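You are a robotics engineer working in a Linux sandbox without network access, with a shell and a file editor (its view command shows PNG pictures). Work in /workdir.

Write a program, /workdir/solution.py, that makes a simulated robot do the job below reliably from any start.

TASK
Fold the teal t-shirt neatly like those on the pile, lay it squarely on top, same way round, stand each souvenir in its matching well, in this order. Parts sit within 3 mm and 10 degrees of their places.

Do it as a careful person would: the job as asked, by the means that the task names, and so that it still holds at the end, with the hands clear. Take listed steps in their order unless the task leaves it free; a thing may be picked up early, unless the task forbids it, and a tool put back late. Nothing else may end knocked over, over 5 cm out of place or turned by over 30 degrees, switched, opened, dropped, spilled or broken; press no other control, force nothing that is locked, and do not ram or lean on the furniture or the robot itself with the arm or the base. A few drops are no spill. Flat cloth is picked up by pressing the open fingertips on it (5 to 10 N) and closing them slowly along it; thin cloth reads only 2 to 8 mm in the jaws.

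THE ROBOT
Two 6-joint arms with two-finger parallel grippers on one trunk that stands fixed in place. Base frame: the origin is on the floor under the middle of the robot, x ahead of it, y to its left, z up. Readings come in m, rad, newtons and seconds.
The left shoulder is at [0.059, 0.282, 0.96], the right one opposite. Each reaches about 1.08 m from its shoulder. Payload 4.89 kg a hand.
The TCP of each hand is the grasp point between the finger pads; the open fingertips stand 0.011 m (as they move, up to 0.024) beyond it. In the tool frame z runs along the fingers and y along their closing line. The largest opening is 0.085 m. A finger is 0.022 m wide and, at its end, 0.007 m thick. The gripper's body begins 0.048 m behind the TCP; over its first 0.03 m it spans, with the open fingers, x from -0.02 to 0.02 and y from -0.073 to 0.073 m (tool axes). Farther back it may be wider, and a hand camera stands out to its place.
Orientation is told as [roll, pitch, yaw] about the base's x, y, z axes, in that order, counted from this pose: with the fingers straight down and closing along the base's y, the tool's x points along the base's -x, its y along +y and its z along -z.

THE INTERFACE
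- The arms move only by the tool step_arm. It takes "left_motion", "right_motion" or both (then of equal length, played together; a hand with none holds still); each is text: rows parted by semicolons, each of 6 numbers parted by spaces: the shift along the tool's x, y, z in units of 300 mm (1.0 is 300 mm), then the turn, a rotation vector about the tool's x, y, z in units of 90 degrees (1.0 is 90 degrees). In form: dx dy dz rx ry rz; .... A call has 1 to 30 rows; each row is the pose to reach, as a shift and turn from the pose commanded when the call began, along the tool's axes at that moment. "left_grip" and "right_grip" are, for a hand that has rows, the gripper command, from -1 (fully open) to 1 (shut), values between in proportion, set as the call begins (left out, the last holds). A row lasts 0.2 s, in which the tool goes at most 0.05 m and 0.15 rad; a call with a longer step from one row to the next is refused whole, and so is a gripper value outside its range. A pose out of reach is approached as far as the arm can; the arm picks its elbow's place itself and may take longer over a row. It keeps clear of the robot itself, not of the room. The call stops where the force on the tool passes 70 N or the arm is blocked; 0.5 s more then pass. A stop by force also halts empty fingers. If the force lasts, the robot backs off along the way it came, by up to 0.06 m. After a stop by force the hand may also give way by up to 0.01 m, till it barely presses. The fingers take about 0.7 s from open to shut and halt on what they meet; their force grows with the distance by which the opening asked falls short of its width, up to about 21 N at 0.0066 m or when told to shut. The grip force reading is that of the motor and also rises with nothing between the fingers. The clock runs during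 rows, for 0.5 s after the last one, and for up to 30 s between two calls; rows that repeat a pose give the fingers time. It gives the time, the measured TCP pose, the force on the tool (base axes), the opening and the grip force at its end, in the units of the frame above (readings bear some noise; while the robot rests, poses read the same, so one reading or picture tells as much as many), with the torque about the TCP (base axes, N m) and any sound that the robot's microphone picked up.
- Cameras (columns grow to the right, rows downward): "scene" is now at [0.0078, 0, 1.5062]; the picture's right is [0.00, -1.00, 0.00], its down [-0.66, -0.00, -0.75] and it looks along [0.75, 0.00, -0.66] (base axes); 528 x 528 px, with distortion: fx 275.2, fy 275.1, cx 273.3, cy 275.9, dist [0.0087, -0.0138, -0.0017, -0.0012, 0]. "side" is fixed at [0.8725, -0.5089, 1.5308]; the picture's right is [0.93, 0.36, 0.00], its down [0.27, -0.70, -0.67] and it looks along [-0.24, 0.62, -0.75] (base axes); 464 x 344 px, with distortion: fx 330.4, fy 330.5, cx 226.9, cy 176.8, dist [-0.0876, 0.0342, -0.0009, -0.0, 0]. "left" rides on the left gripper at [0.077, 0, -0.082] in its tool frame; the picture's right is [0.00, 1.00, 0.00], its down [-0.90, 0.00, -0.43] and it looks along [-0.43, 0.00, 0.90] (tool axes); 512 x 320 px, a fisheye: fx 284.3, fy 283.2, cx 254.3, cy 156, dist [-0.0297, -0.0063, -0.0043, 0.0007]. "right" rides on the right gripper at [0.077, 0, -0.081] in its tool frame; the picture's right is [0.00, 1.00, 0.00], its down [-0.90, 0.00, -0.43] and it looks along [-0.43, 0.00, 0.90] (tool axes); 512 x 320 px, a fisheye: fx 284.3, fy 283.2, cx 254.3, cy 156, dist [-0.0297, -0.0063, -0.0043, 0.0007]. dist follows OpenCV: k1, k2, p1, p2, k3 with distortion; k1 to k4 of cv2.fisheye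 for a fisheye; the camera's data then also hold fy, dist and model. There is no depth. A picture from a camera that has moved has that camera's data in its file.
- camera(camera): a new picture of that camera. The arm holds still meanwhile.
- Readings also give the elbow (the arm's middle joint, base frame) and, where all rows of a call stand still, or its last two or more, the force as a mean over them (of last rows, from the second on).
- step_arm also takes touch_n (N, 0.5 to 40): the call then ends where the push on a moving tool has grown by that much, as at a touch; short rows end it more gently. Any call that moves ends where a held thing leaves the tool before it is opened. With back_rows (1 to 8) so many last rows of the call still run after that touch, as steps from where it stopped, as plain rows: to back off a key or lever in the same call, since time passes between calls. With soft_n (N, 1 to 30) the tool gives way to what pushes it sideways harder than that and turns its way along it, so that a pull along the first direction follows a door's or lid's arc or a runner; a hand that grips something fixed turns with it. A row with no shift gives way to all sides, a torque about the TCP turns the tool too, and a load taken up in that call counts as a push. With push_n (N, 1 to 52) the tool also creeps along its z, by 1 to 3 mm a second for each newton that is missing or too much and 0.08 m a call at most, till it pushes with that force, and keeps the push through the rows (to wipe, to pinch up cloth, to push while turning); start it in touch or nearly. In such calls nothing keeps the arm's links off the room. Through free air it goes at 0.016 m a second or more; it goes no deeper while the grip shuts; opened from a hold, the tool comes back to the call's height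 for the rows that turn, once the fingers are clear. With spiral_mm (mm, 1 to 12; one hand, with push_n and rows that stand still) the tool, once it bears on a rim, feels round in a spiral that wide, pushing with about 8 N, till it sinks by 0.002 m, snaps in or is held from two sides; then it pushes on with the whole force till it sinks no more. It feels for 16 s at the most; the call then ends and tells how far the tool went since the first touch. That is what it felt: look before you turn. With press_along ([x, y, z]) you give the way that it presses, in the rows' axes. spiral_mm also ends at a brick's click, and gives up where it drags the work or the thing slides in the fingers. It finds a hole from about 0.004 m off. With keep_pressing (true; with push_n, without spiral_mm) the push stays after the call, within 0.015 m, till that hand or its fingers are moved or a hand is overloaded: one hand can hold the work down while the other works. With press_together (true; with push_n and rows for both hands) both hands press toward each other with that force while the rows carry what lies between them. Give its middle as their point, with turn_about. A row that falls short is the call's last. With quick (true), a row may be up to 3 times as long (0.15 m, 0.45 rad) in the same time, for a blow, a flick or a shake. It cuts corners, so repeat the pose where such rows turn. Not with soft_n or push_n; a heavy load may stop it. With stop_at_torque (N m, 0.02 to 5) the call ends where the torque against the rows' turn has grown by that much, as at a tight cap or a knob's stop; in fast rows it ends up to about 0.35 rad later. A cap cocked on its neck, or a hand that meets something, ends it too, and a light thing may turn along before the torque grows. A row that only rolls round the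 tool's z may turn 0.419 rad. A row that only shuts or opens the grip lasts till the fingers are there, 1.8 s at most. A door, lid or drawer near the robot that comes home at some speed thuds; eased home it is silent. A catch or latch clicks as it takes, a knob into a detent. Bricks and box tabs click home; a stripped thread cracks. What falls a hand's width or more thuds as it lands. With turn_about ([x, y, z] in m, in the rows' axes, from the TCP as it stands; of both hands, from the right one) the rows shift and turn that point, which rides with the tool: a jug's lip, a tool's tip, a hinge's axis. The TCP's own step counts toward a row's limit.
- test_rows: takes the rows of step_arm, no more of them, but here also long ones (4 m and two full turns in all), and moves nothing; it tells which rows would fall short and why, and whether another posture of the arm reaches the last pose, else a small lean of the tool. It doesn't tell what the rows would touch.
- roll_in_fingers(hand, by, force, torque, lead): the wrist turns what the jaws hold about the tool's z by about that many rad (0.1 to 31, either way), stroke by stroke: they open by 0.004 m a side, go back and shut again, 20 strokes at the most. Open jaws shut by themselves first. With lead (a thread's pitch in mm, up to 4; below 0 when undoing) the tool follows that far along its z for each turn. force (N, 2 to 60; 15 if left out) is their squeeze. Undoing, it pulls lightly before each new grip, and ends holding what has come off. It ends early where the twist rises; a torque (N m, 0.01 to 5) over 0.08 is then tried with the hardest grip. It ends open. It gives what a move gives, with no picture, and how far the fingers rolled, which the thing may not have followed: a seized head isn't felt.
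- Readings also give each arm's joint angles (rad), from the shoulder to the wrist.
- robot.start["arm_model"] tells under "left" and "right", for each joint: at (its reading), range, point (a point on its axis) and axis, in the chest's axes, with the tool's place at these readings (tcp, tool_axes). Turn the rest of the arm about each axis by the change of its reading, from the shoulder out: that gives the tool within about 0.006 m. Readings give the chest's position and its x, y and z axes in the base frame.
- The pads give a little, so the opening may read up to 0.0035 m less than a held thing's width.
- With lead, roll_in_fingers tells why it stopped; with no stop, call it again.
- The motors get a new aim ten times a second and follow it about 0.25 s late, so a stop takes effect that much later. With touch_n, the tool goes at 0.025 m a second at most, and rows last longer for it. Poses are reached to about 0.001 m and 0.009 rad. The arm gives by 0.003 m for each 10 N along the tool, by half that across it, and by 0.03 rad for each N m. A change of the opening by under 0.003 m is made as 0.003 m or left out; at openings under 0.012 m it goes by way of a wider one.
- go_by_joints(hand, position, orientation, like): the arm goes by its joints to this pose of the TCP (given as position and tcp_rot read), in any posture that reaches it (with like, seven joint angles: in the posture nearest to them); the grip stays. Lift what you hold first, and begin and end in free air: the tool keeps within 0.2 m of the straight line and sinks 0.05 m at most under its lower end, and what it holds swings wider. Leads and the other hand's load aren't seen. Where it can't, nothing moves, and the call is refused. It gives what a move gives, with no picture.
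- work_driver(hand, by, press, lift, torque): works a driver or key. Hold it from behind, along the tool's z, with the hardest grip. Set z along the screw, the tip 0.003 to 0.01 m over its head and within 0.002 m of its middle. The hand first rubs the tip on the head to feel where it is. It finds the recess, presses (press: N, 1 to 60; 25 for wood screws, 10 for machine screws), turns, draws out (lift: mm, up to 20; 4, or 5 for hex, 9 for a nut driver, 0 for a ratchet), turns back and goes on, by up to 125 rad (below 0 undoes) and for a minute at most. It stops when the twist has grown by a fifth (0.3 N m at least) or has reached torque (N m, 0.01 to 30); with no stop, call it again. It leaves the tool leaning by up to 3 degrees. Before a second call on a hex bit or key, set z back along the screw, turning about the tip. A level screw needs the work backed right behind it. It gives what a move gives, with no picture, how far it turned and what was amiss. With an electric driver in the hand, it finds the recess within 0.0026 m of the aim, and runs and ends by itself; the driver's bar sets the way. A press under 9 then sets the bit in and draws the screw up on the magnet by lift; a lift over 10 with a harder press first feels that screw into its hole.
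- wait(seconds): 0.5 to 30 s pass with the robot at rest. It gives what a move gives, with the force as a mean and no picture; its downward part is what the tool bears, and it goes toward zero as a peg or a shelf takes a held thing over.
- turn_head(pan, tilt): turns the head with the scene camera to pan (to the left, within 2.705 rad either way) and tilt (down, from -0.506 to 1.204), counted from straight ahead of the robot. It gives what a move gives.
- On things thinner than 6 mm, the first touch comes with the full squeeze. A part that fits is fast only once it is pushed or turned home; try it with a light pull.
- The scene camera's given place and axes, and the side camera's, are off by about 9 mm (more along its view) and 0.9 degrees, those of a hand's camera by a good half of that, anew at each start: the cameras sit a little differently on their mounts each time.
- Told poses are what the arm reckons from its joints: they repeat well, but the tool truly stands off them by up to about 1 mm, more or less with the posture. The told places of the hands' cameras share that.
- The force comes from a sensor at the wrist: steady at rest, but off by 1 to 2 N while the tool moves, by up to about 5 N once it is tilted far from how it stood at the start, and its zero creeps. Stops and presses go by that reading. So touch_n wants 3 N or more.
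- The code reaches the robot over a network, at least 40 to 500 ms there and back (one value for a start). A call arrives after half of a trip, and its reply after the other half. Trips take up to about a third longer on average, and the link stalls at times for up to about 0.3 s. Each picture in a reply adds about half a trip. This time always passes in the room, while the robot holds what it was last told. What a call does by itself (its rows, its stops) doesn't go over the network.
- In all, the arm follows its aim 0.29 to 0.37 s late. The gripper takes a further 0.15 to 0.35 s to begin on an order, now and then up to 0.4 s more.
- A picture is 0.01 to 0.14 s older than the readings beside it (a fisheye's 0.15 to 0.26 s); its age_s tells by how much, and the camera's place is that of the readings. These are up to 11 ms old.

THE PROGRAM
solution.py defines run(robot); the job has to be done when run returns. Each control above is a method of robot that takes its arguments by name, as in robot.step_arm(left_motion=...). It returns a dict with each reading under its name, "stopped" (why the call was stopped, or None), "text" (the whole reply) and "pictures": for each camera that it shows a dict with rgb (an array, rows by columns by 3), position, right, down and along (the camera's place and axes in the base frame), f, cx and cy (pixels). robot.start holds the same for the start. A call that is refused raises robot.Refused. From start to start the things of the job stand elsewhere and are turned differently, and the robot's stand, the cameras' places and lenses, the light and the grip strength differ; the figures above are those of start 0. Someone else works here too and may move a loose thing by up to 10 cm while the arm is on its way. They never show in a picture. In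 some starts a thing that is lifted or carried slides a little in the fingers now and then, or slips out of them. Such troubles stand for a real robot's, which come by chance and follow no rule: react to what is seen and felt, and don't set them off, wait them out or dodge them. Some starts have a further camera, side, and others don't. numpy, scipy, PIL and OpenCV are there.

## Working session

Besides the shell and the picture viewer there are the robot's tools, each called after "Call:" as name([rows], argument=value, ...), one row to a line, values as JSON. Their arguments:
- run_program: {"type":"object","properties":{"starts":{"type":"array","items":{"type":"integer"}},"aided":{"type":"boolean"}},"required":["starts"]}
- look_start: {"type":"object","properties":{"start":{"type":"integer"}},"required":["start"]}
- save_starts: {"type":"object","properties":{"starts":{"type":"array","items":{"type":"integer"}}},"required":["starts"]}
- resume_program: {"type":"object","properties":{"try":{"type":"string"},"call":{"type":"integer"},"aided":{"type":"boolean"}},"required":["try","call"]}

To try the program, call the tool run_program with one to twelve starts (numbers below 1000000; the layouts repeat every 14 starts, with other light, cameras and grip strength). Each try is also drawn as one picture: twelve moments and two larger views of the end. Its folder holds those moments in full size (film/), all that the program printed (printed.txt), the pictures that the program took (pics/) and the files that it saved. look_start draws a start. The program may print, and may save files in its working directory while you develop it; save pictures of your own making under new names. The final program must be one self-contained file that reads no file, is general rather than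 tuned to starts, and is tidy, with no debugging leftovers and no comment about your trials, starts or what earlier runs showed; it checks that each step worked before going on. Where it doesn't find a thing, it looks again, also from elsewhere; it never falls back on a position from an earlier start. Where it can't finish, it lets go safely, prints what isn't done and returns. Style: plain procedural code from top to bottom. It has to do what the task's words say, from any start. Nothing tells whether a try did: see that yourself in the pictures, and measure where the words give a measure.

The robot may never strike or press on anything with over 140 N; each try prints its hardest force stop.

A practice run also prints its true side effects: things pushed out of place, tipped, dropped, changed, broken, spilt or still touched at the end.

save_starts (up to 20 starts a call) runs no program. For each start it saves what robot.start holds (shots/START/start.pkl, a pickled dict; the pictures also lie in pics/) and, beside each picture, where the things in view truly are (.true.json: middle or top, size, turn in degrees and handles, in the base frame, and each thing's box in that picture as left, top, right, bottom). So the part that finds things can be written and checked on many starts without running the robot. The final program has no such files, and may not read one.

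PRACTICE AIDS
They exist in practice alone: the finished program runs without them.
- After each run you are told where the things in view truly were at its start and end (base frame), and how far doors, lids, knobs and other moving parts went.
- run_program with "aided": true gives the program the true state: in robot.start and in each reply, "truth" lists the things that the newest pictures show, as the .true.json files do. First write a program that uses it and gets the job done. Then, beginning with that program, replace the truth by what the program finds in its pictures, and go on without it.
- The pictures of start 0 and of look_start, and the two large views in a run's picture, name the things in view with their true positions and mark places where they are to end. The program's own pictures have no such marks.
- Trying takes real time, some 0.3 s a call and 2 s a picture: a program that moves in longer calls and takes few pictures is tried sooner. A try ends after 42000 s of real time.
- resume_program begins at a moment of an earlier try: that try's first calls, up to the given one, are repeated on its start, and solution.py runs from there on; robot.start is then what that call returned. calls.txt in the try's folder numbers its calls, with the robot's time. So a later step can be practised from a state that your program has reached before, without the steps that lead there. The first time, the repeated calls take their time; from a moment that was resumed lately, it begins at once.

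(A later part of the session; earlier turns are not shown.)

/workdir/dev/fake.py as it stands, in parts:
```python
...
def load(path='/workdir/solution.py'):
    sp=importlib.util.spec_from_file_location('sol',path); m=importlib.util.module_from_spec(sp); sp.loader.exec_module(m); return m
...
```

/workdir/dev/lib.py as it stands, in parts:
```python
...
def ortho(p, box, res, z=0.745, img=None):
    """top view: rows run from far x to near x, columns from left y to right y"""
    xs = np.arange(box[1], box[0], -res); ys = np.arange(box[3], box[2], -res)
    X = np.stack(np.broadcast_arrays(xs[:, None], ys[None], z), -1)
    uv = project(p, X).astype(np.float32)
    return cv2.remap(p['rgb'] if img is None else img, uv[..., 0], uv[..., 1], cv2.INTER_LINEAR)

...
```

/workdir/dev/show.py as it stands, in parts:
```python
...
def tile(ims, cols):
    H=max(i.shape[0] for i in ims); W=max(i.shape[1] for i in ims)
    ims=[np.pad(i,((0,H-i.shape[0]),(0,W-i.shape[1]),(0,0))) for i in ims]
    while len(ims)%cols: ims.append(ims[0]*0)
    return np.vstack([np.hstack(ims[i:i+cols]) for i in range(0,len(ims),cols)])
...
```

```bash
cd /workdir; cat dev/lib.py
```

```text
import numpy as np, pickle, time, cv2
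from scipy.spatial.transform import Rotation as Ro
R0 = np.diag([-1.0, 1.0, -1.0])
HANDS = ('left', 'right')
S = {}
_LOG = []
def log(*a):
    with open('log.txt', 'a') as f: print('[%.1f]' % S['r']['t'], *[np.round(x, 4).tolist() if isinstance(x, (np.ndarray, float, np.floating)) else x for x in a], file=f)
SG = {'left': -1, 'right': 1}
OT = {'left': 'right', 'right': 'left'}
TABLE = 0.74
def A(*v): return np.array(v, float)
def unit(v): v = np.asarray(v, float); return v / max(np.linalg.norm(v), 1e-12)
def rotm(rpy): return Ro.from_euler('xyz', rpy).as_matrix() @ R0
def rotv(v): return Ro.from_rotvec(np.asarray(v, float)).as_matrix()
def down(yaw=0.0, pitch=0.0, roll=0.0): return rotm([roll, pitch, yaw])
def frame(z, y):
    z = unit(z); y = unit(np.asarray(y, float) - z * np.dot(y, z))
    return np.c_[np.cross(y, z), y, z]
def meas(h, r=None):
    r = r or S['r']
    return np.array(r[h + '_position']), rotm(r[h + '_tcp_rot'])
def init(robot):
    S['robot'] = robot; S['r'] = robot.start; S['n'] = 0
    S['cmd'] = {h: meas(h) for h in HANDS}
    S['t0'] = time.time(); S['truth'] = {t['name']: t for t in (robot.start.get('truth') or [])[::-1]}
def call(name, **kw):
    r = getattr(S['robot'], name)(**kw)
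    if 'left_position' in r: S['r'] = r
    return r
def notes(r):
    keys = ('_mean force', '_position', '_tcp_rot', '_force', '_torque', '_width', '_joint', '_elbow', 'chest', 'head pan', 'joints allow', 't: ')
    return [l for l in r['text'].split('\n') if not (any(k in l[:26] for k in keys[:-1]) or l.startswith('t: '))]
def interp(a, b, s):
    w = Ro.from_matrix(a[1].T @ b[1]).as_rotvec()
    return a[0] + (b[0] - a[0]) * s, a[1] @ rotv(w * s)
def send(paths, grips=None, **kw):
    a = {}
    for h, path in paths.items():
        p0, Rr = S['cmd'][h]
        a[h + '_motion'] = ';'.join(' '.join('%.5f' % v for v in np.r_[Rr.T @ (p - p0) / 0.3, Ro.from_matrix(Rr.T @ R).as_rotvec() / (np.pi / 2)]) for p, R in path)
        if grips and h in grips: a[h + '_grip'] = float(np.clip(1 - 2 * grips[h] / 0.085, -1, 1))
    r = call('step_arm', **a, **kw)
    for h, path in paths.items():
        m = meas(h)
        ok = not r['stopped'] and 'push_n' not in kw and np.linalg.norm(m[0] - path[-1][0]) < 0.006 and Ro.from_matrix(m[1].T @ path[-1][1]).magnitude() < 0.03
        S['cmd'][h] = path[-1] if ok else m
    nt = notes(r)
    if nt or r['stopped']: log('   !!', (r['stopped'] or '')[:110], [x[:150] for x in nt if x != r['stopped']])
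    return r
def move(tg, v=0.2, w=0.6, grips=None, hold=0, **kw):
    """tg: hand -> pose or list of poses (same count)"""
    tg = {h: (t if isinstance(t, list) else [t]) for h, t in tg.items()}
    paths = {h: [] for h in tg}
    last = {h: S['cmd'][h] for h in tg}
    for i in range(len(next(iter(tg.values())))):
        n = 1
        nx = {h: (np.array(tg[h][i][0], float) if tg[h][i][0] is not None else last[h][0], tg[h][i][1] if tg[h][i][1] is not None else last[h][1]) for h in tg}
        for h in tg:
            n = max(n, int(np.ceil(np.linalg.norm(nx[h][0] - last[h][0]) / (v * 0.2) - 1e-6)), int(np.ceil(Ro.from_matrix(last[h][1].T @ nx[h][1]).magnitude() / (w * 0.2) - 1e-6)))
        for h in tg:
            paths[h] += [interp(last[h], nx[h], (k + 1) / n) for k in range(n)]
            last[h] = nx[h]
    for h in tg: paths[h] += [last[h]] * hold
    n = len(next(iter(paths.values())))
    for i in range(0, n, 30):
        r = send({h: p[i:i + 30] for h, p in paths.items()}, grips, **kw)
        grips = None
        if r['stopped'] or any(S['cmd'][h] is not paths[h][min(i + 29, n - 1)] for h in tg): break
    return r
def grip(g, rows=1, **kw):
    return send({h: [S['cmd'][h]] * rows for h in g}, g, **kw)
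def shot(c, name=None):
    r = call('camera', camera=c)
    p = r['pictures'][c]
    S['n'] += 1
    pickle.dump(dict(p, truth=r.get('truth'), state={k: v for k, v in S['r'].items() if k not in ('pictures', 'truth', 'text')}), open('s%03d_%s.pkl' % (S['n'], (name + '_' if name else '') + c), 'wb'))
    S['truth'] = {**S.get('truth', {}), **{t['name']: t for t in (r.get('truth') or [])[::-1]}}
    return p
def status(tag=''):
    r = S['r']
    log(tag, 'real=%.0f' % (time.time() - S['t0']), *['%s p=%s F=%s w=%.4f gf=%s' % (h[0], np.round(r[h + '_position'], 3).tolist(), r[h + '_force'], r[h + '_grip_width'], r[h + '_gripper_force']) for h in HANDS])
def truth(name='teal t-shirt'): return S['truth'].get(name)

# ---- kinematics
def ik(h, p, R):
    """returns dict(reach, q) for the elbow-up posture"""
    s = -1 if h == 'left' else 1
    z = R[:, 2]
    W = np.asarray(p) - 0.242 * z - A(0.06, -0.42 * s, 0.96)
    r = np.hypot(W[0], W[1])
    th = np.arctan2(W[1], W[0]) - np.arcsin(np.clip(s * 0.134 / r, -1, 1))
    u, v = A(np.cos(th), np.sin(th), 0), A(-np.sin(th), np.cos(th), 0)
    a = unit(np.cross(z, v))
    W1 = W - 0.1 * a
    x, y = W1 @ u, W1[2]
    d = np.hypot(x, y)
    q3 = np.arccos(np.clip((d * d - 0.425 ** 2 - 0.392 ** 2) / (2 * 0.425 * 0.392), -1, 1))
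    q2 = np.arctan2(x, y) - np.arctan2(0.392 * np.sin(q3), 0.425 + 0.392 * np.cos(q3))
    q4 = q2 + q3 + np.arctan2(a[2], a @ u)
    q5 = np.arccos(np.clip(s * z @ v, -1, 1))
    q6 = s * np.arctan2(np.cross(a, -R[:, 0]) @ z, a @ -R[:, 0])
    return d, A(s * th, q2, q3, q4, q5, q6)
# ---- cameras
def project(p, X):
    d = np.asarray(X, float) - p['position']
    x, y, z = d @ p['right'], d @ p['down'], d @ p['along']
    k = p['dist']
    if p['model'] == 'fisheye':
        r = np.maximum(np.hypot(x, y), 1e-9); t = np.arctan2(r, z); t = np.minimum(t, 1.5); t2 = t * t
        s = t * (1 + t2 * (k[0] + t2 * (k[1] + t2 * (k[2] + t2 * k[3])))) / r
        a, b = x * s, y * s
    else:
        z = np.maximum(z, 1e-3); x = x / z; y = y / z; r2 = np.minimum(x * x + y * y, 3.0)
        s = 1 + r2 * (k[0] + r2 * (k[1] + r2 * k[4]))
        a = x * s + 2 * k[2] * x * y + k[3] * (r2 + 2 * x * x); b = y * s + k[2] * (r2 + 2 * y * y) + 2 * k[3] * x * y
    return np.stack([p['f'] * a + p['cx'], p['fy'] * b + p['cy']], -1)
def rays(p, uv):
    uv = np.asarray(uv, float).reshape(-1, 2)
    a, b = (uv[:, 0] - p['cx']) / p['f'], (uv[:, 1] - p['cy']) / p['fy']
    k = p['dist']
    if p['model'] == 'fisheye':
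        rd = np.maximum(np.hypot(a, b), 1e-9); t = rd.copy()
        for _ in range(8):
            t2 = t * t; t = rd / (1 + t2 * (k[0] + t2 * (k[1] + t2 * (k[2] + t2 * k[3]))))
        c = np.c_[a / rd * np.sin(t), b / rd * np.sin(t), np.cos(t)]
    else:
        K = np.array([[p['f'], 0, p['cx']], [0, p['fy'], p['cy']], [0, 0, 1]])
        c = np.c_[cv2.undistortPoints(uv[:, None], K, np.asarray(k, float))[:, 0], np.ones(len(uv))]
        c /= np.linalg.norm(c, axis=1)[:, None]
    return c @ np.array([p['right'], p['down'], p['along']])
def onplane(p, uv, z):
    d = rays(p, uv)
    return p['position'] + d * ((z - p['position'][2]) / d[:, 2])[:, None]
def ortho(p, box, res, z=0.745, img=None):
    """top view: rows run from far x to near x, columns from left y to right y"""
    xs = np.arange(box[1], box[0], -res); ys = np.arange(box[3], box[2], -res)
    X = np.stack(np.broadcast_arrays(xs[:, None], ys[None], z), -1)
    uv = project(p, X).astype(np.float32)
    return cv2.remap(p['rgb'] if img is None else img, uv[..., 0], uv[..., 1], cv2.INTER_LINEAR)

def heading(a): return A(np.cos(a), np.sin(a), 0)
def feasible(h, p, R, dmax=0.805):
    d, q = ik(h, p, R)
    return 0.2 < d < dmax and -1.05 < q[3] < 4.65 and 0.3 < q[4] < 2.84 and abs(q[5]) < 2.98
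def route(h, a, b):
    """midpoint so that the wrist does not roll through its end stop"""
    m = interp(a, b, 0.5)
    q = [ik(h, *interp(a, b, s))[1][5] for s in np.linspace(0, 1, 12)]
    if np.abs(np.diff(q)).max() > 2.0: m = (m[0], m[1] @ rotv([0, 0, np.pi]))
    return [m, b]
def ceiling(h, p, R, z):
    """p raised toward height z as far as the arm reaches"""
    for zz in np.arange(z, p[2], -0.01):
        if ik(h, A(p[0], p[1], zz), R)[0] < 0.808: return A(p[0], p[1], zz)
    return np.array(p, float)
def teal(rgb):
    r, g, b = cv2.split(cv2.GaussianBlur(rgb.astype(np.float32), (0, 0), 0.7))
    return (r < 0.72 * g - 1) & (b > 0.72 * g) & (b < 1.12 * g) & (r < 0.66 * b + 3) & (g > 14)
def yellow(rgb):
    r, g, b = cv2.split(cv2.GaussianBlur(rgb.astype(np.float32), (0, 0), 0.7))
    return (g > 0.76 * r) & (g < 1.02 * r) & (b < 0.74 * g) & (g > 70)
def table_edges(p):
    box, res = (0.4, 1.0, -0.5, 0.8), 0.004
    m = cv2.morphologyEx(ortho(p, box, res, TABLE, yellow(p['rgb']).astype(np.uint8)), cv2.MORPH_OPEN, np.ones((3, 3), np.uint8)) > 0
    xs = np.arange(box[1], box[0], -res); ys = np.arange(box[3], box[2], -res)
    near = np.median([xs[m[:, j]].min() for j in np.where(np.abs(ys) < 0.25)[0] if m[:, j].any()]) + 0.012
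    left = np.percentile([ys[m[i]].max() for i in np.where((xs > 0.62) & (xs < 0.9))[0] if m[i].any()], 60)
    return near, left
```

```bash
cd /workdir; cat dev/clear0.py dev/cloth0.py dev/exp1.py; cat dev/show.py dev/fake.py
```

```text
# ---- aided clearing
SOUV = {'cube': dict(r=0.018, h=0.025, sides=(0.025, 0.025), tips=0.011), 'house': dict(r=0.022, h=0.036, sides=(0.036, 0.024), tips=0.012),
        'tower': dict(r=0.0115, h=0.054, sides=(0.016, 0.016), tips=0.030), 'pawn': dict(r=0.014, h=0.044, dia=0.02, tips=0.024),
        'vase': dict(r=0.013, h=0.046, dia=0.026, tips=0.014)}
def tipz(w): return 0.024 - 0.013 * (w / 0.085) ** 2
def hand_points(w):
    pts = []
    for s in (-1, 1):
        for z, out, half in ((tipz(w), 0.007, 0.011), (0.005, 0.009, 0.011), (-0.012, 0.013, 0.011), (-0.025, 0.03, 0.015), (-0.045, 0.04, 0.02)):
            pts += [(x, s * (w / 2 + y), z) for x in (-half, 0, half) for y in (0, out / 2, out)]
    pts += [(x, y, -0.06) for x in (-0.035, 0, 0.035) for y in (-0.04, 0, 0.04)]
    pts += [(0.077 + x, y, -0.082 + z) for x, z in ((-0.018, 0.012), (0.018, -0.006), (0.005, -0.035), (0, 0.003)) for y in (-0.02, 0, 0.02)]
    return np.array(pts)
def room(p, R, w, obstacles):
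    P = p + hand_points(w) @ R.T
    best = 0.02 if P[-12:, 2].min() > TABLE + 0.006 else -0.02
    for x, y, r, top in obstacles:
        best = min(best, np.maximum(np.hypot(P[:, 0] - x, P[:, 1] - y) - r, P[:, 2] - top).min())
    return best
def obstacles(W, skip):
    obs = [(t[0], t[1], SOUV[n]['r'], TABLE + SOUV[n]['h']) for n, t in W.items() if n in SOUV and n != skip]
    if skip != 'stand':
        x, y, a = W['stand']
        obs += [(*(A(x, y, 0) + heading(a) * i + heading(a + np.pi / 2) * j)[:2], 0.027, TABLE + 0.014) for i in (-0.024, 0.024) for j in (-0.048, 0, 0.048)]
    return obs
def grasps(name, t):
    if name == 'stand':
        for e in (-1, 1):
            for f in (0, np.pi):
                for tilt in np.radians([0, -12, 12, -24, 24]):
                    R = down(t[2] + f, tilt)
                    tip = A(t[0], t[1], TABLE + 0.0085 + 0.011 * abs(np.sin(tilt))) + heading(t[2] + np.pi / 2) * e * 0.0425
                    yield tip - R[:, 2] * tipz(0.06), R, 0.059, 0.07, abs(tilt)
        return
    s = SOUV[name]
    opts = [(t[2] + k * np.pi / 2, s['sides'][1 - k % 2]) for k in range(4)] if 'sides' in s else [(a, s['dia']) for a in np.arange(0, 6.28, np.pi / 12)]
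    for yaw, w in opts:
        for tilt in np.radians([0, -12, 12, -24, 24, -35, 35, -45, 45, 52]):
            R = down(yaw, tilt)
            c = A(t[0], t[1], TABLE + s['tips'] + 0.011 * abs(np.sin(tilt)) + 0.010 * np.cos(tilt))
            yield c - R[:, 2] * (tipz(w) - 0.010), R, w, max(w, 2 * s['r'] if 'dia' in s else 0) + 0.016, abs(tilt)
def travel(h, p, R, z=0.86, **kw):
    a = S['cmd'][h]
    up = (ceiling(h, *a, z), a[1]); top = (ceiling(h, p, R, z), R)
    return move({h: [up] + route(h, up, top) + [(p, R)]}, v=0.3, w=1.2, quick=True, **kw)
REST = {'left': (A(0.5, 0.42, 1.05), down(0)), 'right': (A(0.5, -0.45, 1.05), down(0))}
def relocate(W, name, spots, hands=HANDS):
    t = W[name]; obs = obstacles(W, name); best = None
    for h in hands:
        for p, R, w, wo, tilt in grasps(name, t):
            if not feasible(h, p + A(0, 0, 0.04), R, 0.812): continue
            c0 = room(p, R, wo, obs)
            for x, y, cost in spots:
                q = p + A(x - t[0], y - t[1], 0)
                if not feasible(h, q + A(0, 0, 0.04), R): continue
                c = min(c0, room(q, R, wo, obs), 0.008)
                score = c * 200 - tilt - 0.15 * abs(ik(h, p, R)[1][5]) - cost
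                if best is None or score > best[0]: best = (score, h, p, R, w, wo, q, x, y, c)
                if c >= min(c0, 0.008): break
    return best
def carry(W, name, plan):
    _, h, p, R, w, wo, q, x, y, c = plan
    log('carry', name, h, p, np.degrees(Ro.from_matrix(R @ R0).as_euler('xyz')), '->', x, y, 'room', c)
    if np.linalg.norm(S['cmd'][OT[h]][0] - REST[OT[h]][0]) > 0.05: travel(OT[h], *REST[OT[h]])
    travel(h, ceiling(h, p, R, p[2] + 0.06), R, grips={h: wo}); shot(h, 'hover_' + name)
    move({h: (p, R)}, v=0.15)
    grip({h: 0}, rows=4); status('grasp'); shot(h, 'held_' + name)
    move({h: [(ceiling(h, p, R, p[2] + 0.062), R), (ceiling(h, q, R, q[2] + 0.062), R), (q + A(0, 0, 0.015), R), (q + A(0, 0, 0.005), R), (q, R)]}, v=0.22); status('placed')
    grip({h: wo}, rows=2)
    W[name] = (x, y, W[name][2])
    return h
def clear(near, left, y0=-0.04):
    W = {n.split()[-1]: (t['centre'][0], t['centre'][1], np.radians(t['yaw'])) for n, t in S['truth'].items() if 'souvenir' in n}
    S['home'] = W['stand']; line = y0 + 0.31
    def free(name, x, y, gap): return all(np.hypot(x - t[0], y - t[1]) > gap + (0.065 if n == 'stand' else 0) for n, t in W.items() if n != name)
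    def spots(name):
        t = W[name]
        if name == 'stand':
            c = [(x, y) for x in np.arange(0.66, 1.02, 0.02) for y in np.arange(line + 0.05, left - 0.05, 0.02) if free(name, x, y, 0.115)]
            return sorted([(x, y, np.hypot(x - 0.95, y - line - 0.08)) for x, y in c], key=lambda s: s[2])
        c = [(x, y) for x in np.arange(near + 0.06, 0.93, 0.02) for y in np.arange(line + 0.02, left - 0.04, 0.02) if free(name, x, y, 0.062)]
        return sorted([(x, y, np.hypot(x - t[0], y - t[1]) * 0.5 + 2 * max(0, x - 0.78)) for x, y in c], key=lambda s: s[2])[:25]
    for _ in range(9):
        todo = [n for n in W if W[n][1] < line + (0.045 if n == 'stand' else 0)]
        if not todo: break
        plans = {}
        for n in todo:
            b = relocate(W, n, spots(n), ('left',))
            if b is None:
                mid = sorted([(x, y, np.hypot(x - 0.8, y)) for x in np.arange(0.65, 0.95, 0.03) for y in np.arange(-0.1, 0.15, 0.03) if free(n, x, y, 0.06)], key=lambda s: s[2])
                b = relocate(W, n, mid, ('right',))
            if b is not None: plans[n] = b
        if not plans: log('no plan', todo); break
        n = max(plans, key=lambda n: plans[n][-1] * 200 + (0.1 if n == 'stand' else 0) + W[n][1] * 0.1)
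        carry(W, n, plans[n])
    return W

# ---- cloth, partly aided
def corners(tag=''):
    p = shot('scene', tag); t = truth()
    log('corners', tag, t['own_corners'], 'neck', t['neck'], 'open', t['lies_open'])
    return np.array(t['own_corners'] + [t['neck']]), p
def held(h): return S['r'][h + '_grip_width'] > 0.0008
def lowest_ray(p, top):
    m = cv2.morphologyEx(teal(p['rgb']).astype(np.uint8), cv2.MORPH_OPEN, np.ones((3, 3), np.uint8))
    v, u = np.nonzero(m)
    d = rays(p, np.c_[u, v]); o = p['position']
    hd = np.hypot(d[:, 0], d[:, 1]); s = ((top[:2] - o[:2]) @ d[:, :2].T) / hd ** 2
    X = o + d * s[:, None]
    ok = (s > 0) & (np.hypot(*(X[:, :2] - top[:2]).T) < 0.16) & (X[:, 2] < top[2])
    k = np.zeros_like(m); k[v[ok], u[ok]] = 1
    n, lab, st, _ = cv2.connectedComponentsWithStats(k)
    if n < 2: return None
    ok = lab[v, u] == 1 + np.argmax(st[1:, 4])
    low = ok & (X[:, 2] < X[ok, 2].min() + 0.012)
    return o, unit(d[low].mean(0)), X[low].mean(0)
def meet(rs):
    M = sum(np.eye(3) - np.outer(d, d) for o, d, _ in rs); b = sum((np.eye(3) - np.outer(d, d)) @ o for o, d, _ in rs)
    return np.linalg.solve(M, b)
def take_lowest(h):
    top = S['cmd'][OT[h]][0]
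    C, p = corners('hang')
    r0 = lowest_ray(p, top); z = max(r0[2][2], 0.95)
    Ra, R = down(SG[h] * 1.35, -1.25), down(SG[h] * 0.6, -1.25)
    move({h: (A(top[0], top[1], z) - Ra[:, 2] * 0.2, Ra)}, v=0.3, w=1.0, quick=True, grips={h: 0.085})
    r1 = lowest_ray(shot(h, 'tipa'), top); z = r1[2][2]
    move({h: (A(top[0], top[1], z) - R[:, 2] * 0.18, R)}, v=0.24, w=0.72)
    r2 = lowest_ray(shot(h, 'tipb'), top)
    C, p = corners('hang2'); i = int(np.argmin(C[:4, 2]))
    P = meet([r1, r2]); log('tip', P, 'true', i, C[i], 'err', P - C[i])
    if np.linalg.norm(P - C[i]) > 0.03: P = C[i] + A(0, 0, 0.005)
    Q = P + A(0, 0, 0.008) + R[:, 2] * 0.0
    move({h: [(Q - R[:, 2] * 0.09, R), (Q, R)]}, v=0.2)
    shot(h, 'tipc')
    grip({h: 0}, rows=5); status('air grasp')
    if not held(h): raise RuntimeError('missed tip')
    return i, top[2] - Q[2]
def hand_over(h, z):
    o = OT[h]; zz = 1.27
    move({h: (A(0.62, -0.04 * SG[h], zz), down(SG[h] * 0.8, -0.6)), o: (A(0.62, -0.2 * SG[o], zz), down(SG[o] * 0.8, -0.5))}, v=0.24, w=0.72)
    move({h: [S['cmd'][h]] * 4 + [(A(0.6, 0, z), down(SG[h] * 0.7, -1.1))], o: [S['cmd'][o]] * 4 + [(A(0.5, -0.33 * SG[o], 1.1), down(SG[o] * 1.0, -1.0))]}, v=0.24, grips={o: 0.085})
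def lean(h, p, yaw, least=0.0):
    for t in np.radians(np.arange(0, 80, 4)):
        if t >= least and feasible(h, p + A(0, 0, 0.01), down(yaw, -t), 0.8): return down(yaw, -t)
    return down(yaw, -1.2)
def pinch(tg, opening=0.045, push=7, mode='push'):
    """tg: hand -> (point on table, yaw)"""
    poses = {}
    for h, (P, yaw) in tg.items():
        R = lean(h, A(P[0], P[1], 0.8), yaw); t = np.arccos(-R[2, 2])
        poses[h] = (A(P[0], P[1], TABLE + 0.002 + 0.011 * np.sin(t)) - R[:, 2] * tipz(opening), R)
    way = {}
    for h, (p, R) in poses.items():
        a = S['cmd'][h]; up = (ceiling(h, *a, 0.85), a[1]); top = (ceiling(h, p, R, 0.85), R)
        way[h] = [up] + route(h, up, top) + [(p + A(0, 0, 0.03), R)]
    move(way, v=0.3, w=1.0, quick=True, grips={h: opening for h in tg})
    for h in tg: shot(h, 'prepinch')
    if mode == 'push':
        move(poses, v=0.1); status('down')
        grip({h: 0 for h in tg}, rows=5, push_n=push)
    else:
        move({h: (p - A(0, 0, 0.001), R) for h, (p, R) in poses.items()}, v=0.1); status('down')
        grip({h: 0 for h in tg}, rows=6)
    status('pinched ' + mode)
    for h in tg: shot(h, 'pinched')
    move({h: (S['cmd'][h][0] + A(0, 0, 0.03), None) for h in tg}, v=0.15); status('raised')
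    for h in tg: shot(h, 'raised')
    if not all(held(h) for h in tg): raise RuntimeError('missed pinch')
def both(x, z, w, yaw, pitch, y0=-0.04):
    return {h: (A(x, y0 - SG[h] * w / 2, z), down(SG[h] * yaw, pitch)) for h in HANDS}
def chain(*steps): return {h: [s[h] for s in steps] for h in HANDS}
def wrap_half(a): return (a + np.pi / 2) % np.pi - np.pi / 2
def pinch_yaw(h, P, inward, along=False):
    """yaw that closes along (or across) the inward direction"""
    a = np.arctan2(inward[1], inward[0]) + (0 if along else np.pi / 2)
    rad = np.arctan2(P[1] + 0.42 * SG[h], P[0] - 0.06)
    return rad + wrap_half(a - rad)
VAR = {0: ('tent', 'push', 0.045, False), 1: ('sleeve', 'push', 0.045, False), 2: ('tent', 'pos', 0.045, False), 3: ('sleeve', 'pos', 0.045, False), 4: ('tent', 'push', 0.045, True),
       5: ('sleeve', 'push', 0.045, True), 6: ('tent', 'push', 0.06, False), 7: ('shoulder', 'push', 0.06, False), 8: ('tent', 'pos', 0.03, False), 9: ('sleeve', 'push', 0.03, False), 10: ('shoulder', 'pos', 0.045, True), 11: ('tent', 'pos', 0.06, True)}
LP = [0.5346, 0.6668, 0.5821, 0.556, 0.683, 0.5193, 0.5957, 0.5092, 0.6646, 0.629, 0.5397, 0.6048]
def lay(w, length, away, near):
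    x0, x1 = (near + 0.0, near + length) if away else (min(near + length, 1.02), min(near + length, 1.02) - length)
    mid = lambda s: both(x0 + (x1 - x0) * s, TABLE + 0.025 + length * (1 - s), w, 0.5, -1.3 + 1.0 * s if not away else -0.6)
    move(chain(both(x0, TABLE + length + 0.06, w, 0.5, -1.35 if not away else -0.7)), v=0.2, hold=5)
    corners('hanging'); status('hanging')
    move(chain(mid(0), mid(0.5), mid(1)), v=0.24); status('laid')
    grip({h: 0.06 for h in HANDS}, rows=3)
    move({h: [(ceiling(h, *S['cmd'][h], 0.86), None), (A(0.72, -SG[h] * 0.3 - 0.04, 1.08), down(SG[h] * 0.5, -0.1))] for h in HANDS}, v=0.3, w=1.0, quick=True)
    C, p = corners('laid'); shot('left', 'laid'); shot('right', 'laid')
    return C
def run(robot):
    init(robot)
    k = int(np.argmin(np.abs(np.array(LP) - robot.start['left_position'][0]))); var, mode, opening, across = VAR[k]
    print(k, VAR[k])
    try: job(robot, var, mode, opening, across)
    except Exception as e:
        import traceback; log(traceback.format_exc()); print('FAILED', repr(e))
def job(robot, var, mode, opening, across):
    near, left = table_edges(robot.start['pictures']['scene']); log('table', near, left)
    move({h: (A(0.72, -SG[h] * 0.25 + 0.03 * (h == 'left') - 0.2 * (h == 'right'), 1.0), down(0)) for h in HANDS}, v=0.3, w=1, quick=True)
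    shot('left', 'survey'); shot('right', 'survey')
    move({'left': (A(0.74, 0.03, 0.98), down(-0.2, -0.1))}, v=0.3, w=1, quick=True); shot('left', 'survey')
    clear(near, left)
    travel('left', A(0.6, 0.35, 1.0), down(0))
    call('turn_head', pan=0, tilt=0.6)
    C, p = corners('cleared'); c = np.array(truth()['centre']); P = c + (C[3] - c) * 0.3
    R = lean('right', A(P[0], P[1], 0.85), 0.1)
    travel('right', A(P[0], P[1], 0.86), R, grips={'right': 0.06}); shot('right', 'heap')
    move({'right': (A(P[0], P[1], 0.778), R)}, v=0.15); status('down')
    grip({'right': 0}, rows=6); status('heap')
    if not held('right'): raise RuntimeError('missed heap')
    move({'right': [(A(P[0] - 0.04, P[1], 0.95), down(0.3, -0.6)), (A(0.66, -0.1, 1.25), down(0.6, -0.9)), (A(0.6, 0, 1.4), down(0.7, -0.9))], 'left': [(None, None), (None, None), (A(0.5, 0.33, 1.1), down(-1.0, -1.0))]}, v=0.24)
    i, d = take_lowest('left')
    hand_over('left', 1.55)
    j, L = take_lowest('right'); log('pair', i, j, L)
    w = L + 0.03
    move(both(0.75, 1.15, w, 1.0, -0.6), v=0.24, hold=3); status('stretched')
    C, p = corners('diag'); shot('left', 'diag'); shot('right', 'diag')
    if {i, j} not in ({0, 2}, {1, 3}): raise RuntimeError('not diagonal')
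    hemh = 'left' if i < 2 else 'right'; a = min(i, j); b = 1 - a; s2 = 5 - max(i, j)
    if var == 'tent':
        e = np.sign(C[s2, 0] - C[b, 0]); hB = 1.15 - C[b, 2]; log('side', e, hB)
        x0 = 0.85 if e > 0 else 0.7
        move(chain(both(x0, 1.12, w, 1.0, -0.6), both(x0, TABLE + 0.32, w, 1.0, -0.6), both(x0 - e * 0.08, TABLE + hB + 0.03, w, 1.0, -0.6), both(x0 - e * 0.14, TABLE + hB + 0.015, w, 1.0, -0.6)), v=0.2)
        corners('tent'); shot('left', 'tent')
        move(chain(both(x0 - e * 0.14, TABLE + hB - 0.015, w, 1.0, -0.6), both(x0 - e * 0.14 + e * (hB - 0.05), TABLE + 0.04, w, 0.8, -0.5)), v=0.2)
        o = OT[hemh]
        grip({o: 0.06}, rows=3); move({o: (ceiling(o, *S['cmd'][o], 0.95), None)}, v=0.24)
        C, p = corners('tentlaid'); shot(o, 'tentlaid')
        inward = unit((unit((C[a] - C[b]) * [1, 1, 0]) + unit((S['cmd'][o][0] - C[b]) * [1, 1, 0])))
        P = C[b] + inward * (0.012 if not across else 0.025)
        pinch({o: (P, pinch_yaw(o, P, inward, across))}, opening, mode=mode)
        right_has = a if hemh == 'right' else b
    else:
        move(chain(both(0.62, 1.12, w, 1.0, -0.6), both(0.62, TABLE + 0.31, w, 1.0, -0.6), both(0.9, TABLE + 0.035, w, 0.6, -0.3)), v=0.2)
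        keep = OT[hemh] if var == 'sleeve' else None
        rel = [h for h in HANDS if h != keep]
        grip({h: 0.06 for h in rel}, rows=3); move({h: (A(0.72, S['cmd'][h][0][1], 1.0), None) for h in rel}, v=0.24)
        C, p = corners('diaglaid'); shot(hemh, 'diaglaid')
        if var == 'sleeve':
            inward = unit(unit((C[4] - C[s2]) * [1, 1, 0]) + unit((C[a] - C[s2]) * [1, 1, 0]) * 0.6)
            P = C[s2] + inward * (0.012 if not across else 0.025)
            pinch({hemh: (P, pinch_yaw(hemh, P, inward, across))}, opening, mode=mode); w = 0.5
        else:
            tg = {}
            for h, s in ((hemh, s2), (OT[hemh], max(i, j))):
                inward = unit((C[a] + C[b]) / 2 * [1, 1, 0] - C[4] * [1, 1, 0]); inward = unit((C[a] - C[4]) * [1, 1, 0])
                P = C[4] + (C[s] - C[4]) * 0.6
                tg[h] = (P, pinch_yaw(h, P, inward, across))
            pinch(tg, opening, mode=mode); w = np.linalg.norm((tg['left'][0] - tg['right'][0])[:2]) - 0.005
        move(chain(both(0.75, 1.0, w, 0.7, -0.5)), v=0.24)
        C = lay(w, 0.36 if var == 'sleeve' else 0.4, True, near + 0.04)
        tg = {}
        for h, n in ((('left', 0), ('right', 1)) if C[0, 1] > C[1, 1] else (('left', 1), ('right', 0))):
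            inward = unit(unit((C[1 - n] - C[n]) * [1, 1, 0]) + unit((C[4] - (C[0] + C[1]) / 2) * [1, 1, 0]))
            P = C[n] + inward * (0.012 if not across else 0.025)
            tg[h] = (P, pinch_yaw(h, P, inward, across))
            if h == 'right': right_has = n
        pinch(tg, opening, mode=mode)
    log('right has', right_has)
    move(chain(both(0.75, 1.05, 0.28, 0.6, -0.5), both(0.8, 1.28, 0.295, 0.6, -1.0)), v=0.24, hold=3); corners('hemhem'); status('hemhem')
    C = lay(0.295, 0.46, False, near + 0.02)
    print('done')
import sys, glob, pickle, cv2, numpy as np, os
def tile(ims, cols):
    H=max(i.shape[0] for i in ims); W=max(i.shape[1] for i in ims)
    ims=[np.pad(i,((0,H-i.shape[0]),(0,W-i.shape[1]),(0,0))) for i in ims]
    while len(ims)%cols: ims.append(ims[0]*0)
    return np.vstack([np.hstack(ims[i:i+cols]) for i in range(0,len(ims),cols)])
if __name__=='__main__':
    d=sorted(glob.glob('/workdir/runs/*'))[-1] if sys.argv[1]=='last' else glob.glob('/workdir/runs/%s*'%sys.argv[1])[0]
    pat=sys.argv[2] if len(sys.argv)>2 else ''
    cols=int(sys.argv[3]) if len(sys.argv)>3 else 3
    sc=float(sys.argv[4]) if len(sys.argv)>4 else 1
    ims=[]
    import re
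    for f in sorted(glob.glob(d+'/s[0-9]*.pkl')):
        if not re.search(pat,os.path.basename(f)): continue
        p=pickle.load(open(f,'rb')); im=p['rgb']
        if im.shape[0]==528: im=im[92:436]
        im=cv2.resize(im,None,fx=sc,fy=sc,interpolation=cv2.INTER_CUBIC if sc>1 else cv2.INTER_AREA)
        cv2.putText(im,os.path.basename(f)[:-4],(3,14),0,0.5,(255,0,0),1); ims.append(im)
    cv2.imwrite('/workdir/v/a.png',tile(ims,cols)[...,::-1]); print(d,len(ims))
"""Kinematic stand-in for the robot: checks rows and reach only."""
import sys, pickle, json, numpy as np, importlib.util, os
from scipy.spatial.transform import Rotation as Ro
def load(path='/workdir/solution.py'):
    sp=importlib.util.spec_from_file_location('sol',path); m=importlib.util.module_from_spec(sp); sp.loader.exec_module(m); return m
class Fake:
    class Refused(Exception): pass
    def __init__(s,m,k):
        s.m=m; s.start=pickle.load(open(f'/workdir/shots/{k}/start.pkl','rb')); s.start['truth']=json.load(open(f'/workdir/shots/{k}/pics/000_scene.true.json'))['things']
        s.r=dict(s.start); s.r['text']=''; s.pose={h:(np.array(s.start[h+'_position']),m.rotm(s.start[h+'_tcp_rot'])) for h in('left','right')}; s.bad=[]
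    def step_arm(s,**kw):
        r=dict(s.r); n=0
        for h in('left','right'):
            if h+'_motion' not in kw: continue
            rows=np.array([[float(x) for x in row.split()] for row in kw[h+'_motion'].split(';')]); n=len(rows); assert n<=30
            p0,R0=s.pose[h]; last=(p0,R0); k=3 if kw.get('quick') else 1
            for row in rows:
                p=p0+R0@row[:3]*0.3; R=R0@Ro.from_rotvec(row[3:]*np.pi/2).as_matrix()
                assert np.linalg.norm(p-last[0])<=0.0501*k and Ro.from_matrix(last[1].T@R).magnitude()<=0.1501*k,(h,row)
                last=(p,R); d,q=s.m.ik(h,p,R)
                if d>0.8165 or abs(q[5])>3.04 or not 0.1<q[4]<3.0 or not -1.15<q[3]<4.76: s.bad.append((round(r['t'],1),h,np.round(p,3).tolist(),round(d,3),np.round(q,2).tolist()))
            s.pose[h]=last; r[h+'_position']=last[0].tolist(); r[h+'_tcp_rot']=Ro.from_matrix(last[1]@s.m.R0).as_euler('xyz').tolist()
            if h+'_grip' in kw: r[h+'_grip_width']=max(0.003,(1-kw[h+'_grip'])/2*0.085)
        r['t']=r['t']+n*0.2+0.7; s.r=r; return r
    def turn_head(s,**k): return s.r
    def camera(s,camera): return dict(pictures=s.start['pictures'],truth=s.start['truth'])
```

```bash
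cd /workdir; ls runs/006_start4 | head -100; tail -15 runs/006_start4/calls.txt | cut -c1-200; tail -12 runs/006_start4/log.txt | cut -c1-400; python3 dev/show.py 006_start4 'laid|hanging|hemhem' 3 1
```

```text
calls.txt
film
film.png
log.txt
pics
printed.txt
s001_survey_left.pkl
s002_survey_right.pkl
s003_survey_left.pkl
s004_hover_stand_left.pkl
s005_held_stand_left.pkl
s006_hover_cube_left.pkl
s007_held_cube_left.pkl
s008_hover_house_left.pkl
s009_held_house_left.pkl
s010_hover_vase_left.pkl
s011_held_vase_left.pkl
s012_hover_tower_left.pkl
s013_held_tower_left.pkl
s014_cleared_scene.pkl
s015_heap_right.pkl
s016_hang_scene.pkl
s017_tipa_left.pkl
s018_tipb_left.pkl
s019_hang2_scene.pkl
s020_tipc_left.pkl
s021_hang_scene.pkl
s022_tipa_right.pkl
s023_tipb_right.pkl
s024_hang2_scene.pkl
s025_tipc_right.pkl
s026_diag_scene.pkl
s027_diag_left.pkl
s028_diag_right.pkl
s029_tent_scene.pkl
s030_tent_left.pkl
s031_tentlaid_scene.pkl
s032_tentlaid_left.pkl
s033_prepinch_left.pkl
s034_pinched_left.pkl
s035_raised_left.pkl
s036_hemhem_scene.pkl
s037_hanging_scene.pkl
s038_laid_scene.pkl
s039_laid_left.pkl
s040_laid_right.pkl
solution.py
84 120.0 s step_arm
85 126.4 s step_arm
86 126.5 s camera
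87 127.3 s step_arm
88 127.4 s camera
89 131.1 s step_arm
90 131.1 s camera
91 134.1 s step_arm
92 134.1 s camera
93 137.8 s step_arm
94 140.7 s step_arm
95 143.1 s step_arm
96 143.2 s camera
97 143.2 s camera
98 143.3 s camera
[109.5] corners tent [[0.715, -0.299, 0.966], [0.668, -0.069, 0.76], [0.715, 0.221, 0.967], [0.858, -0.154, 0.748]] neck [0.749, 0.109, 0.747] open 0.3
[115.7] corners tentlaid [[0.892, -0.301, 0.764], [0.711, -0.076, 0.742], [0.898, 0.224, 0.756], [0.886, -0.154, 0.741]] neck [0.773, 0.108, 0.742] open 0.44
[120.0] down real=1732 l p=[0.737, -0.074, 0.766] F=[-1.2, 1.1, 7.4] w=0.0448 gf=0.9 r p=[0.887, -0.308, 0.781] F=[0.8, 1.7, 1.0] w=0.0027 gf=8.1
[126.4] pinched push real=1975 l p=[0.737, -0.074, 0.768] F=[-0.2, -0.4, 7.1] w=0.0046 gf=7.6 r p=[0.887, -0.308, 0.781] F=[0.1, 1.8, 0.6] w=0.0027 gf=8.6
[127.3] raised real=2010 l p=[0.736, -0.074, 0.795] F=[0.1, 0.1, -0.2] w=0.0042 gf=6.2 r p=[0.887, -0.308, 0.78] F=[0.2, 2.0, 0.9] w=0.0027 gf=7.8
[127.3] right has 0
[131.1] corners hemhem [[0.812, -0.179, 1.269], [0.805, 0.091, 1.233], [0.769, 0.111, 0.931], [0.777, -0.188, 0.921]] neck [0.837, -0.027, 0.852] open 0.1
[131.1] hemhem real=2113 l p=[0.802, 0.106, 1.277] F=[-0.1, 2.1, -1.4] w=0.0030 gf=4.6 r p=[0.8, -0.188, 1.28] F=[0.5, 3.8, 0.8] w=0.0027 gf=8.2
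[134.1] corners hanging [[1.035, -0.179, 1.255], [1.039, 0.086, 1.217], [1.026, 0.117, 0.916], [1.018, -0.192, 0.908]] neck [1.077, -0.024, 0.843] open 0.13
[134.1] hanging real=2184 l p=[1.022, 0.106, 1.255] F=[-0.2, 2.6, -1.6] w=0.0030 gf=4.2 r p=[1.02, -0.187, 1.26] F=[0.4, 4.7, 1.2] w=0.0027 gf=8.4
[137.8] laid real=2280 l p=[0.558, 0.108, 0.766] F=[-0.8, 0.6, 7.9] w=0.0030 gf=3.7 r p=[0.559, -0.187, 0.765] F=[0.6, 1.0, 0.7] w=0.0027 gf=8.3
[143.1] corners laid [[0.554, -0.191, 0.733], [0.558, 0.118, 0.723], [0.864, 0.128, 0.749], [0.893, -0.17, 0.741]] neck [1.01, 0.003, 0.742] open 0.84
/workdir/runs/006_start4 7
```

View /workdir/v/a.png

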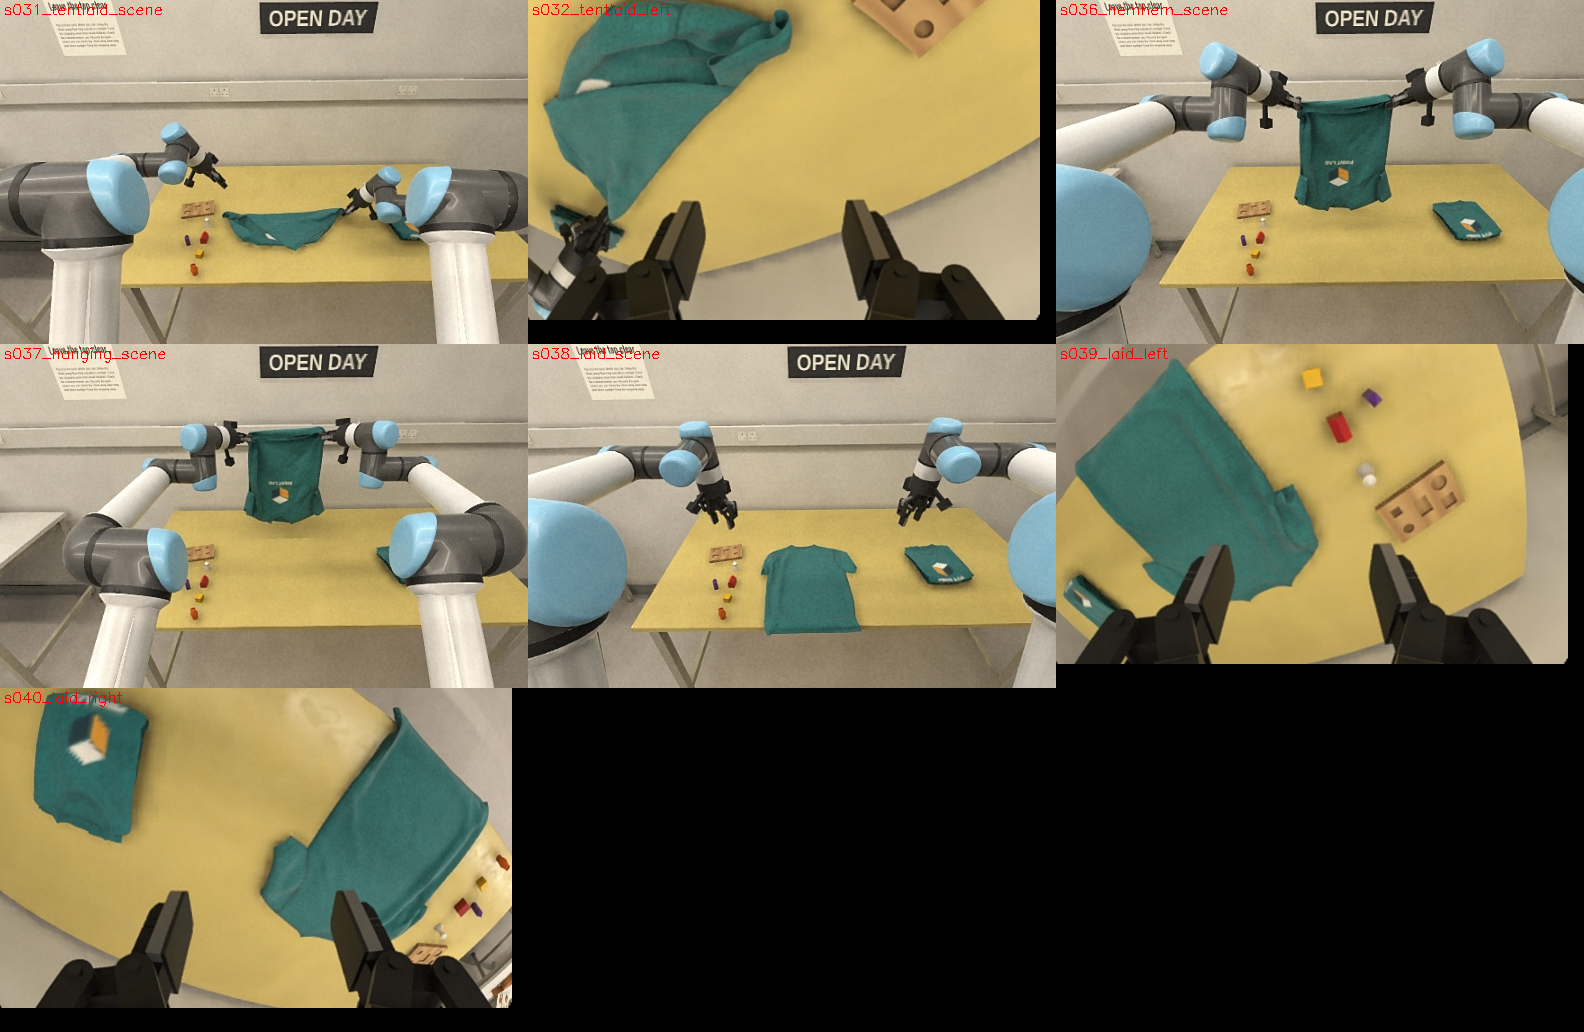

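```bash
cd /workdir; cat > dev/t2.py <<'EOF'
import sys,glob,pickle; sys.path.insert(0,'dev')
from lib import *; from show import tile
ims=[]
for k in (0,2,3,4,5,6):
    fs=sorted(glob.glob(f'runs/006_start{k}/s*_laid_*.pkl'))[-3:]
    for f in fs[:3]:
        if 'scene' in f: continue
        p=pickle.load(open(f,'rb'))
        im=ortho(p,(0.48,1.1,-0.34,0.26),0.0015,0.743).copy()
        for y in np.arange(-0.3,0.26,0.1): cv2.line(im,(int((0.26-y)/0.0015),0),(int((0.26-y)/0.0015),8),(255,0,0),1)
        for x in np.arange(0.5,1.1,0.1): cv2.line(im,(0,int((1.1-x)/0.0015)),(8,int((1.1-x)/0.0015)),(255,0,0),1)
        cv2.putText(im,f'{k} {f[-9:-4]}',(10,25),0,0.5,(255,0,0),1)
        ims.append(im)
cv2.imwrite('v/a.png',tile(ims,4)[...,::-1])
p=pickle.load(open(sorted(glob.glob('runs/006_start4/s*_laid_scene.pkl'))[-1],'rb'))
for t in p['truth']:
    if 'shirt' in t['name'] or 'pile' in t['name']: print(t)
EOF
python3 dev/t2.py
```

```text
{'name': 'teal t-shirt', 'centre': [0.791, -0.012, 0.745], 'corners': [[0.952, 0.156, 0.748], [0.546, 0.128, 0.724], [0.547, -0.186, 0.739], [0.95, -0.203, 0.746]], 'top_z': 0.771, 'own_corners': [[0.554, -0.191, 0.733], [0.558, 0.118, 0.723], [0.864, 0.128, 0.749], [0.893, -0.17, 0.741]], 'lies_open': 0.84, 'neck': [1.01, 0.003, 0.742]}
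{'name': 'folded teal t-shirt', 'centre': [0.859, -0.572, 0.771], 'size': [0.215, 0.244, 0.021], 'yaw': -82.0, 'tilt': 0, 'foot_top_z': [0.761, 0.781]}
{'name': 'folded teal t-shirt', 'centre': [0.873, -0.572, 0.75], 'size': [0.215, 0.244, 0.021], 'yaw': -85.0, 'tilt': 0, 'foot_top_z': [0.738, 0.762]}
```

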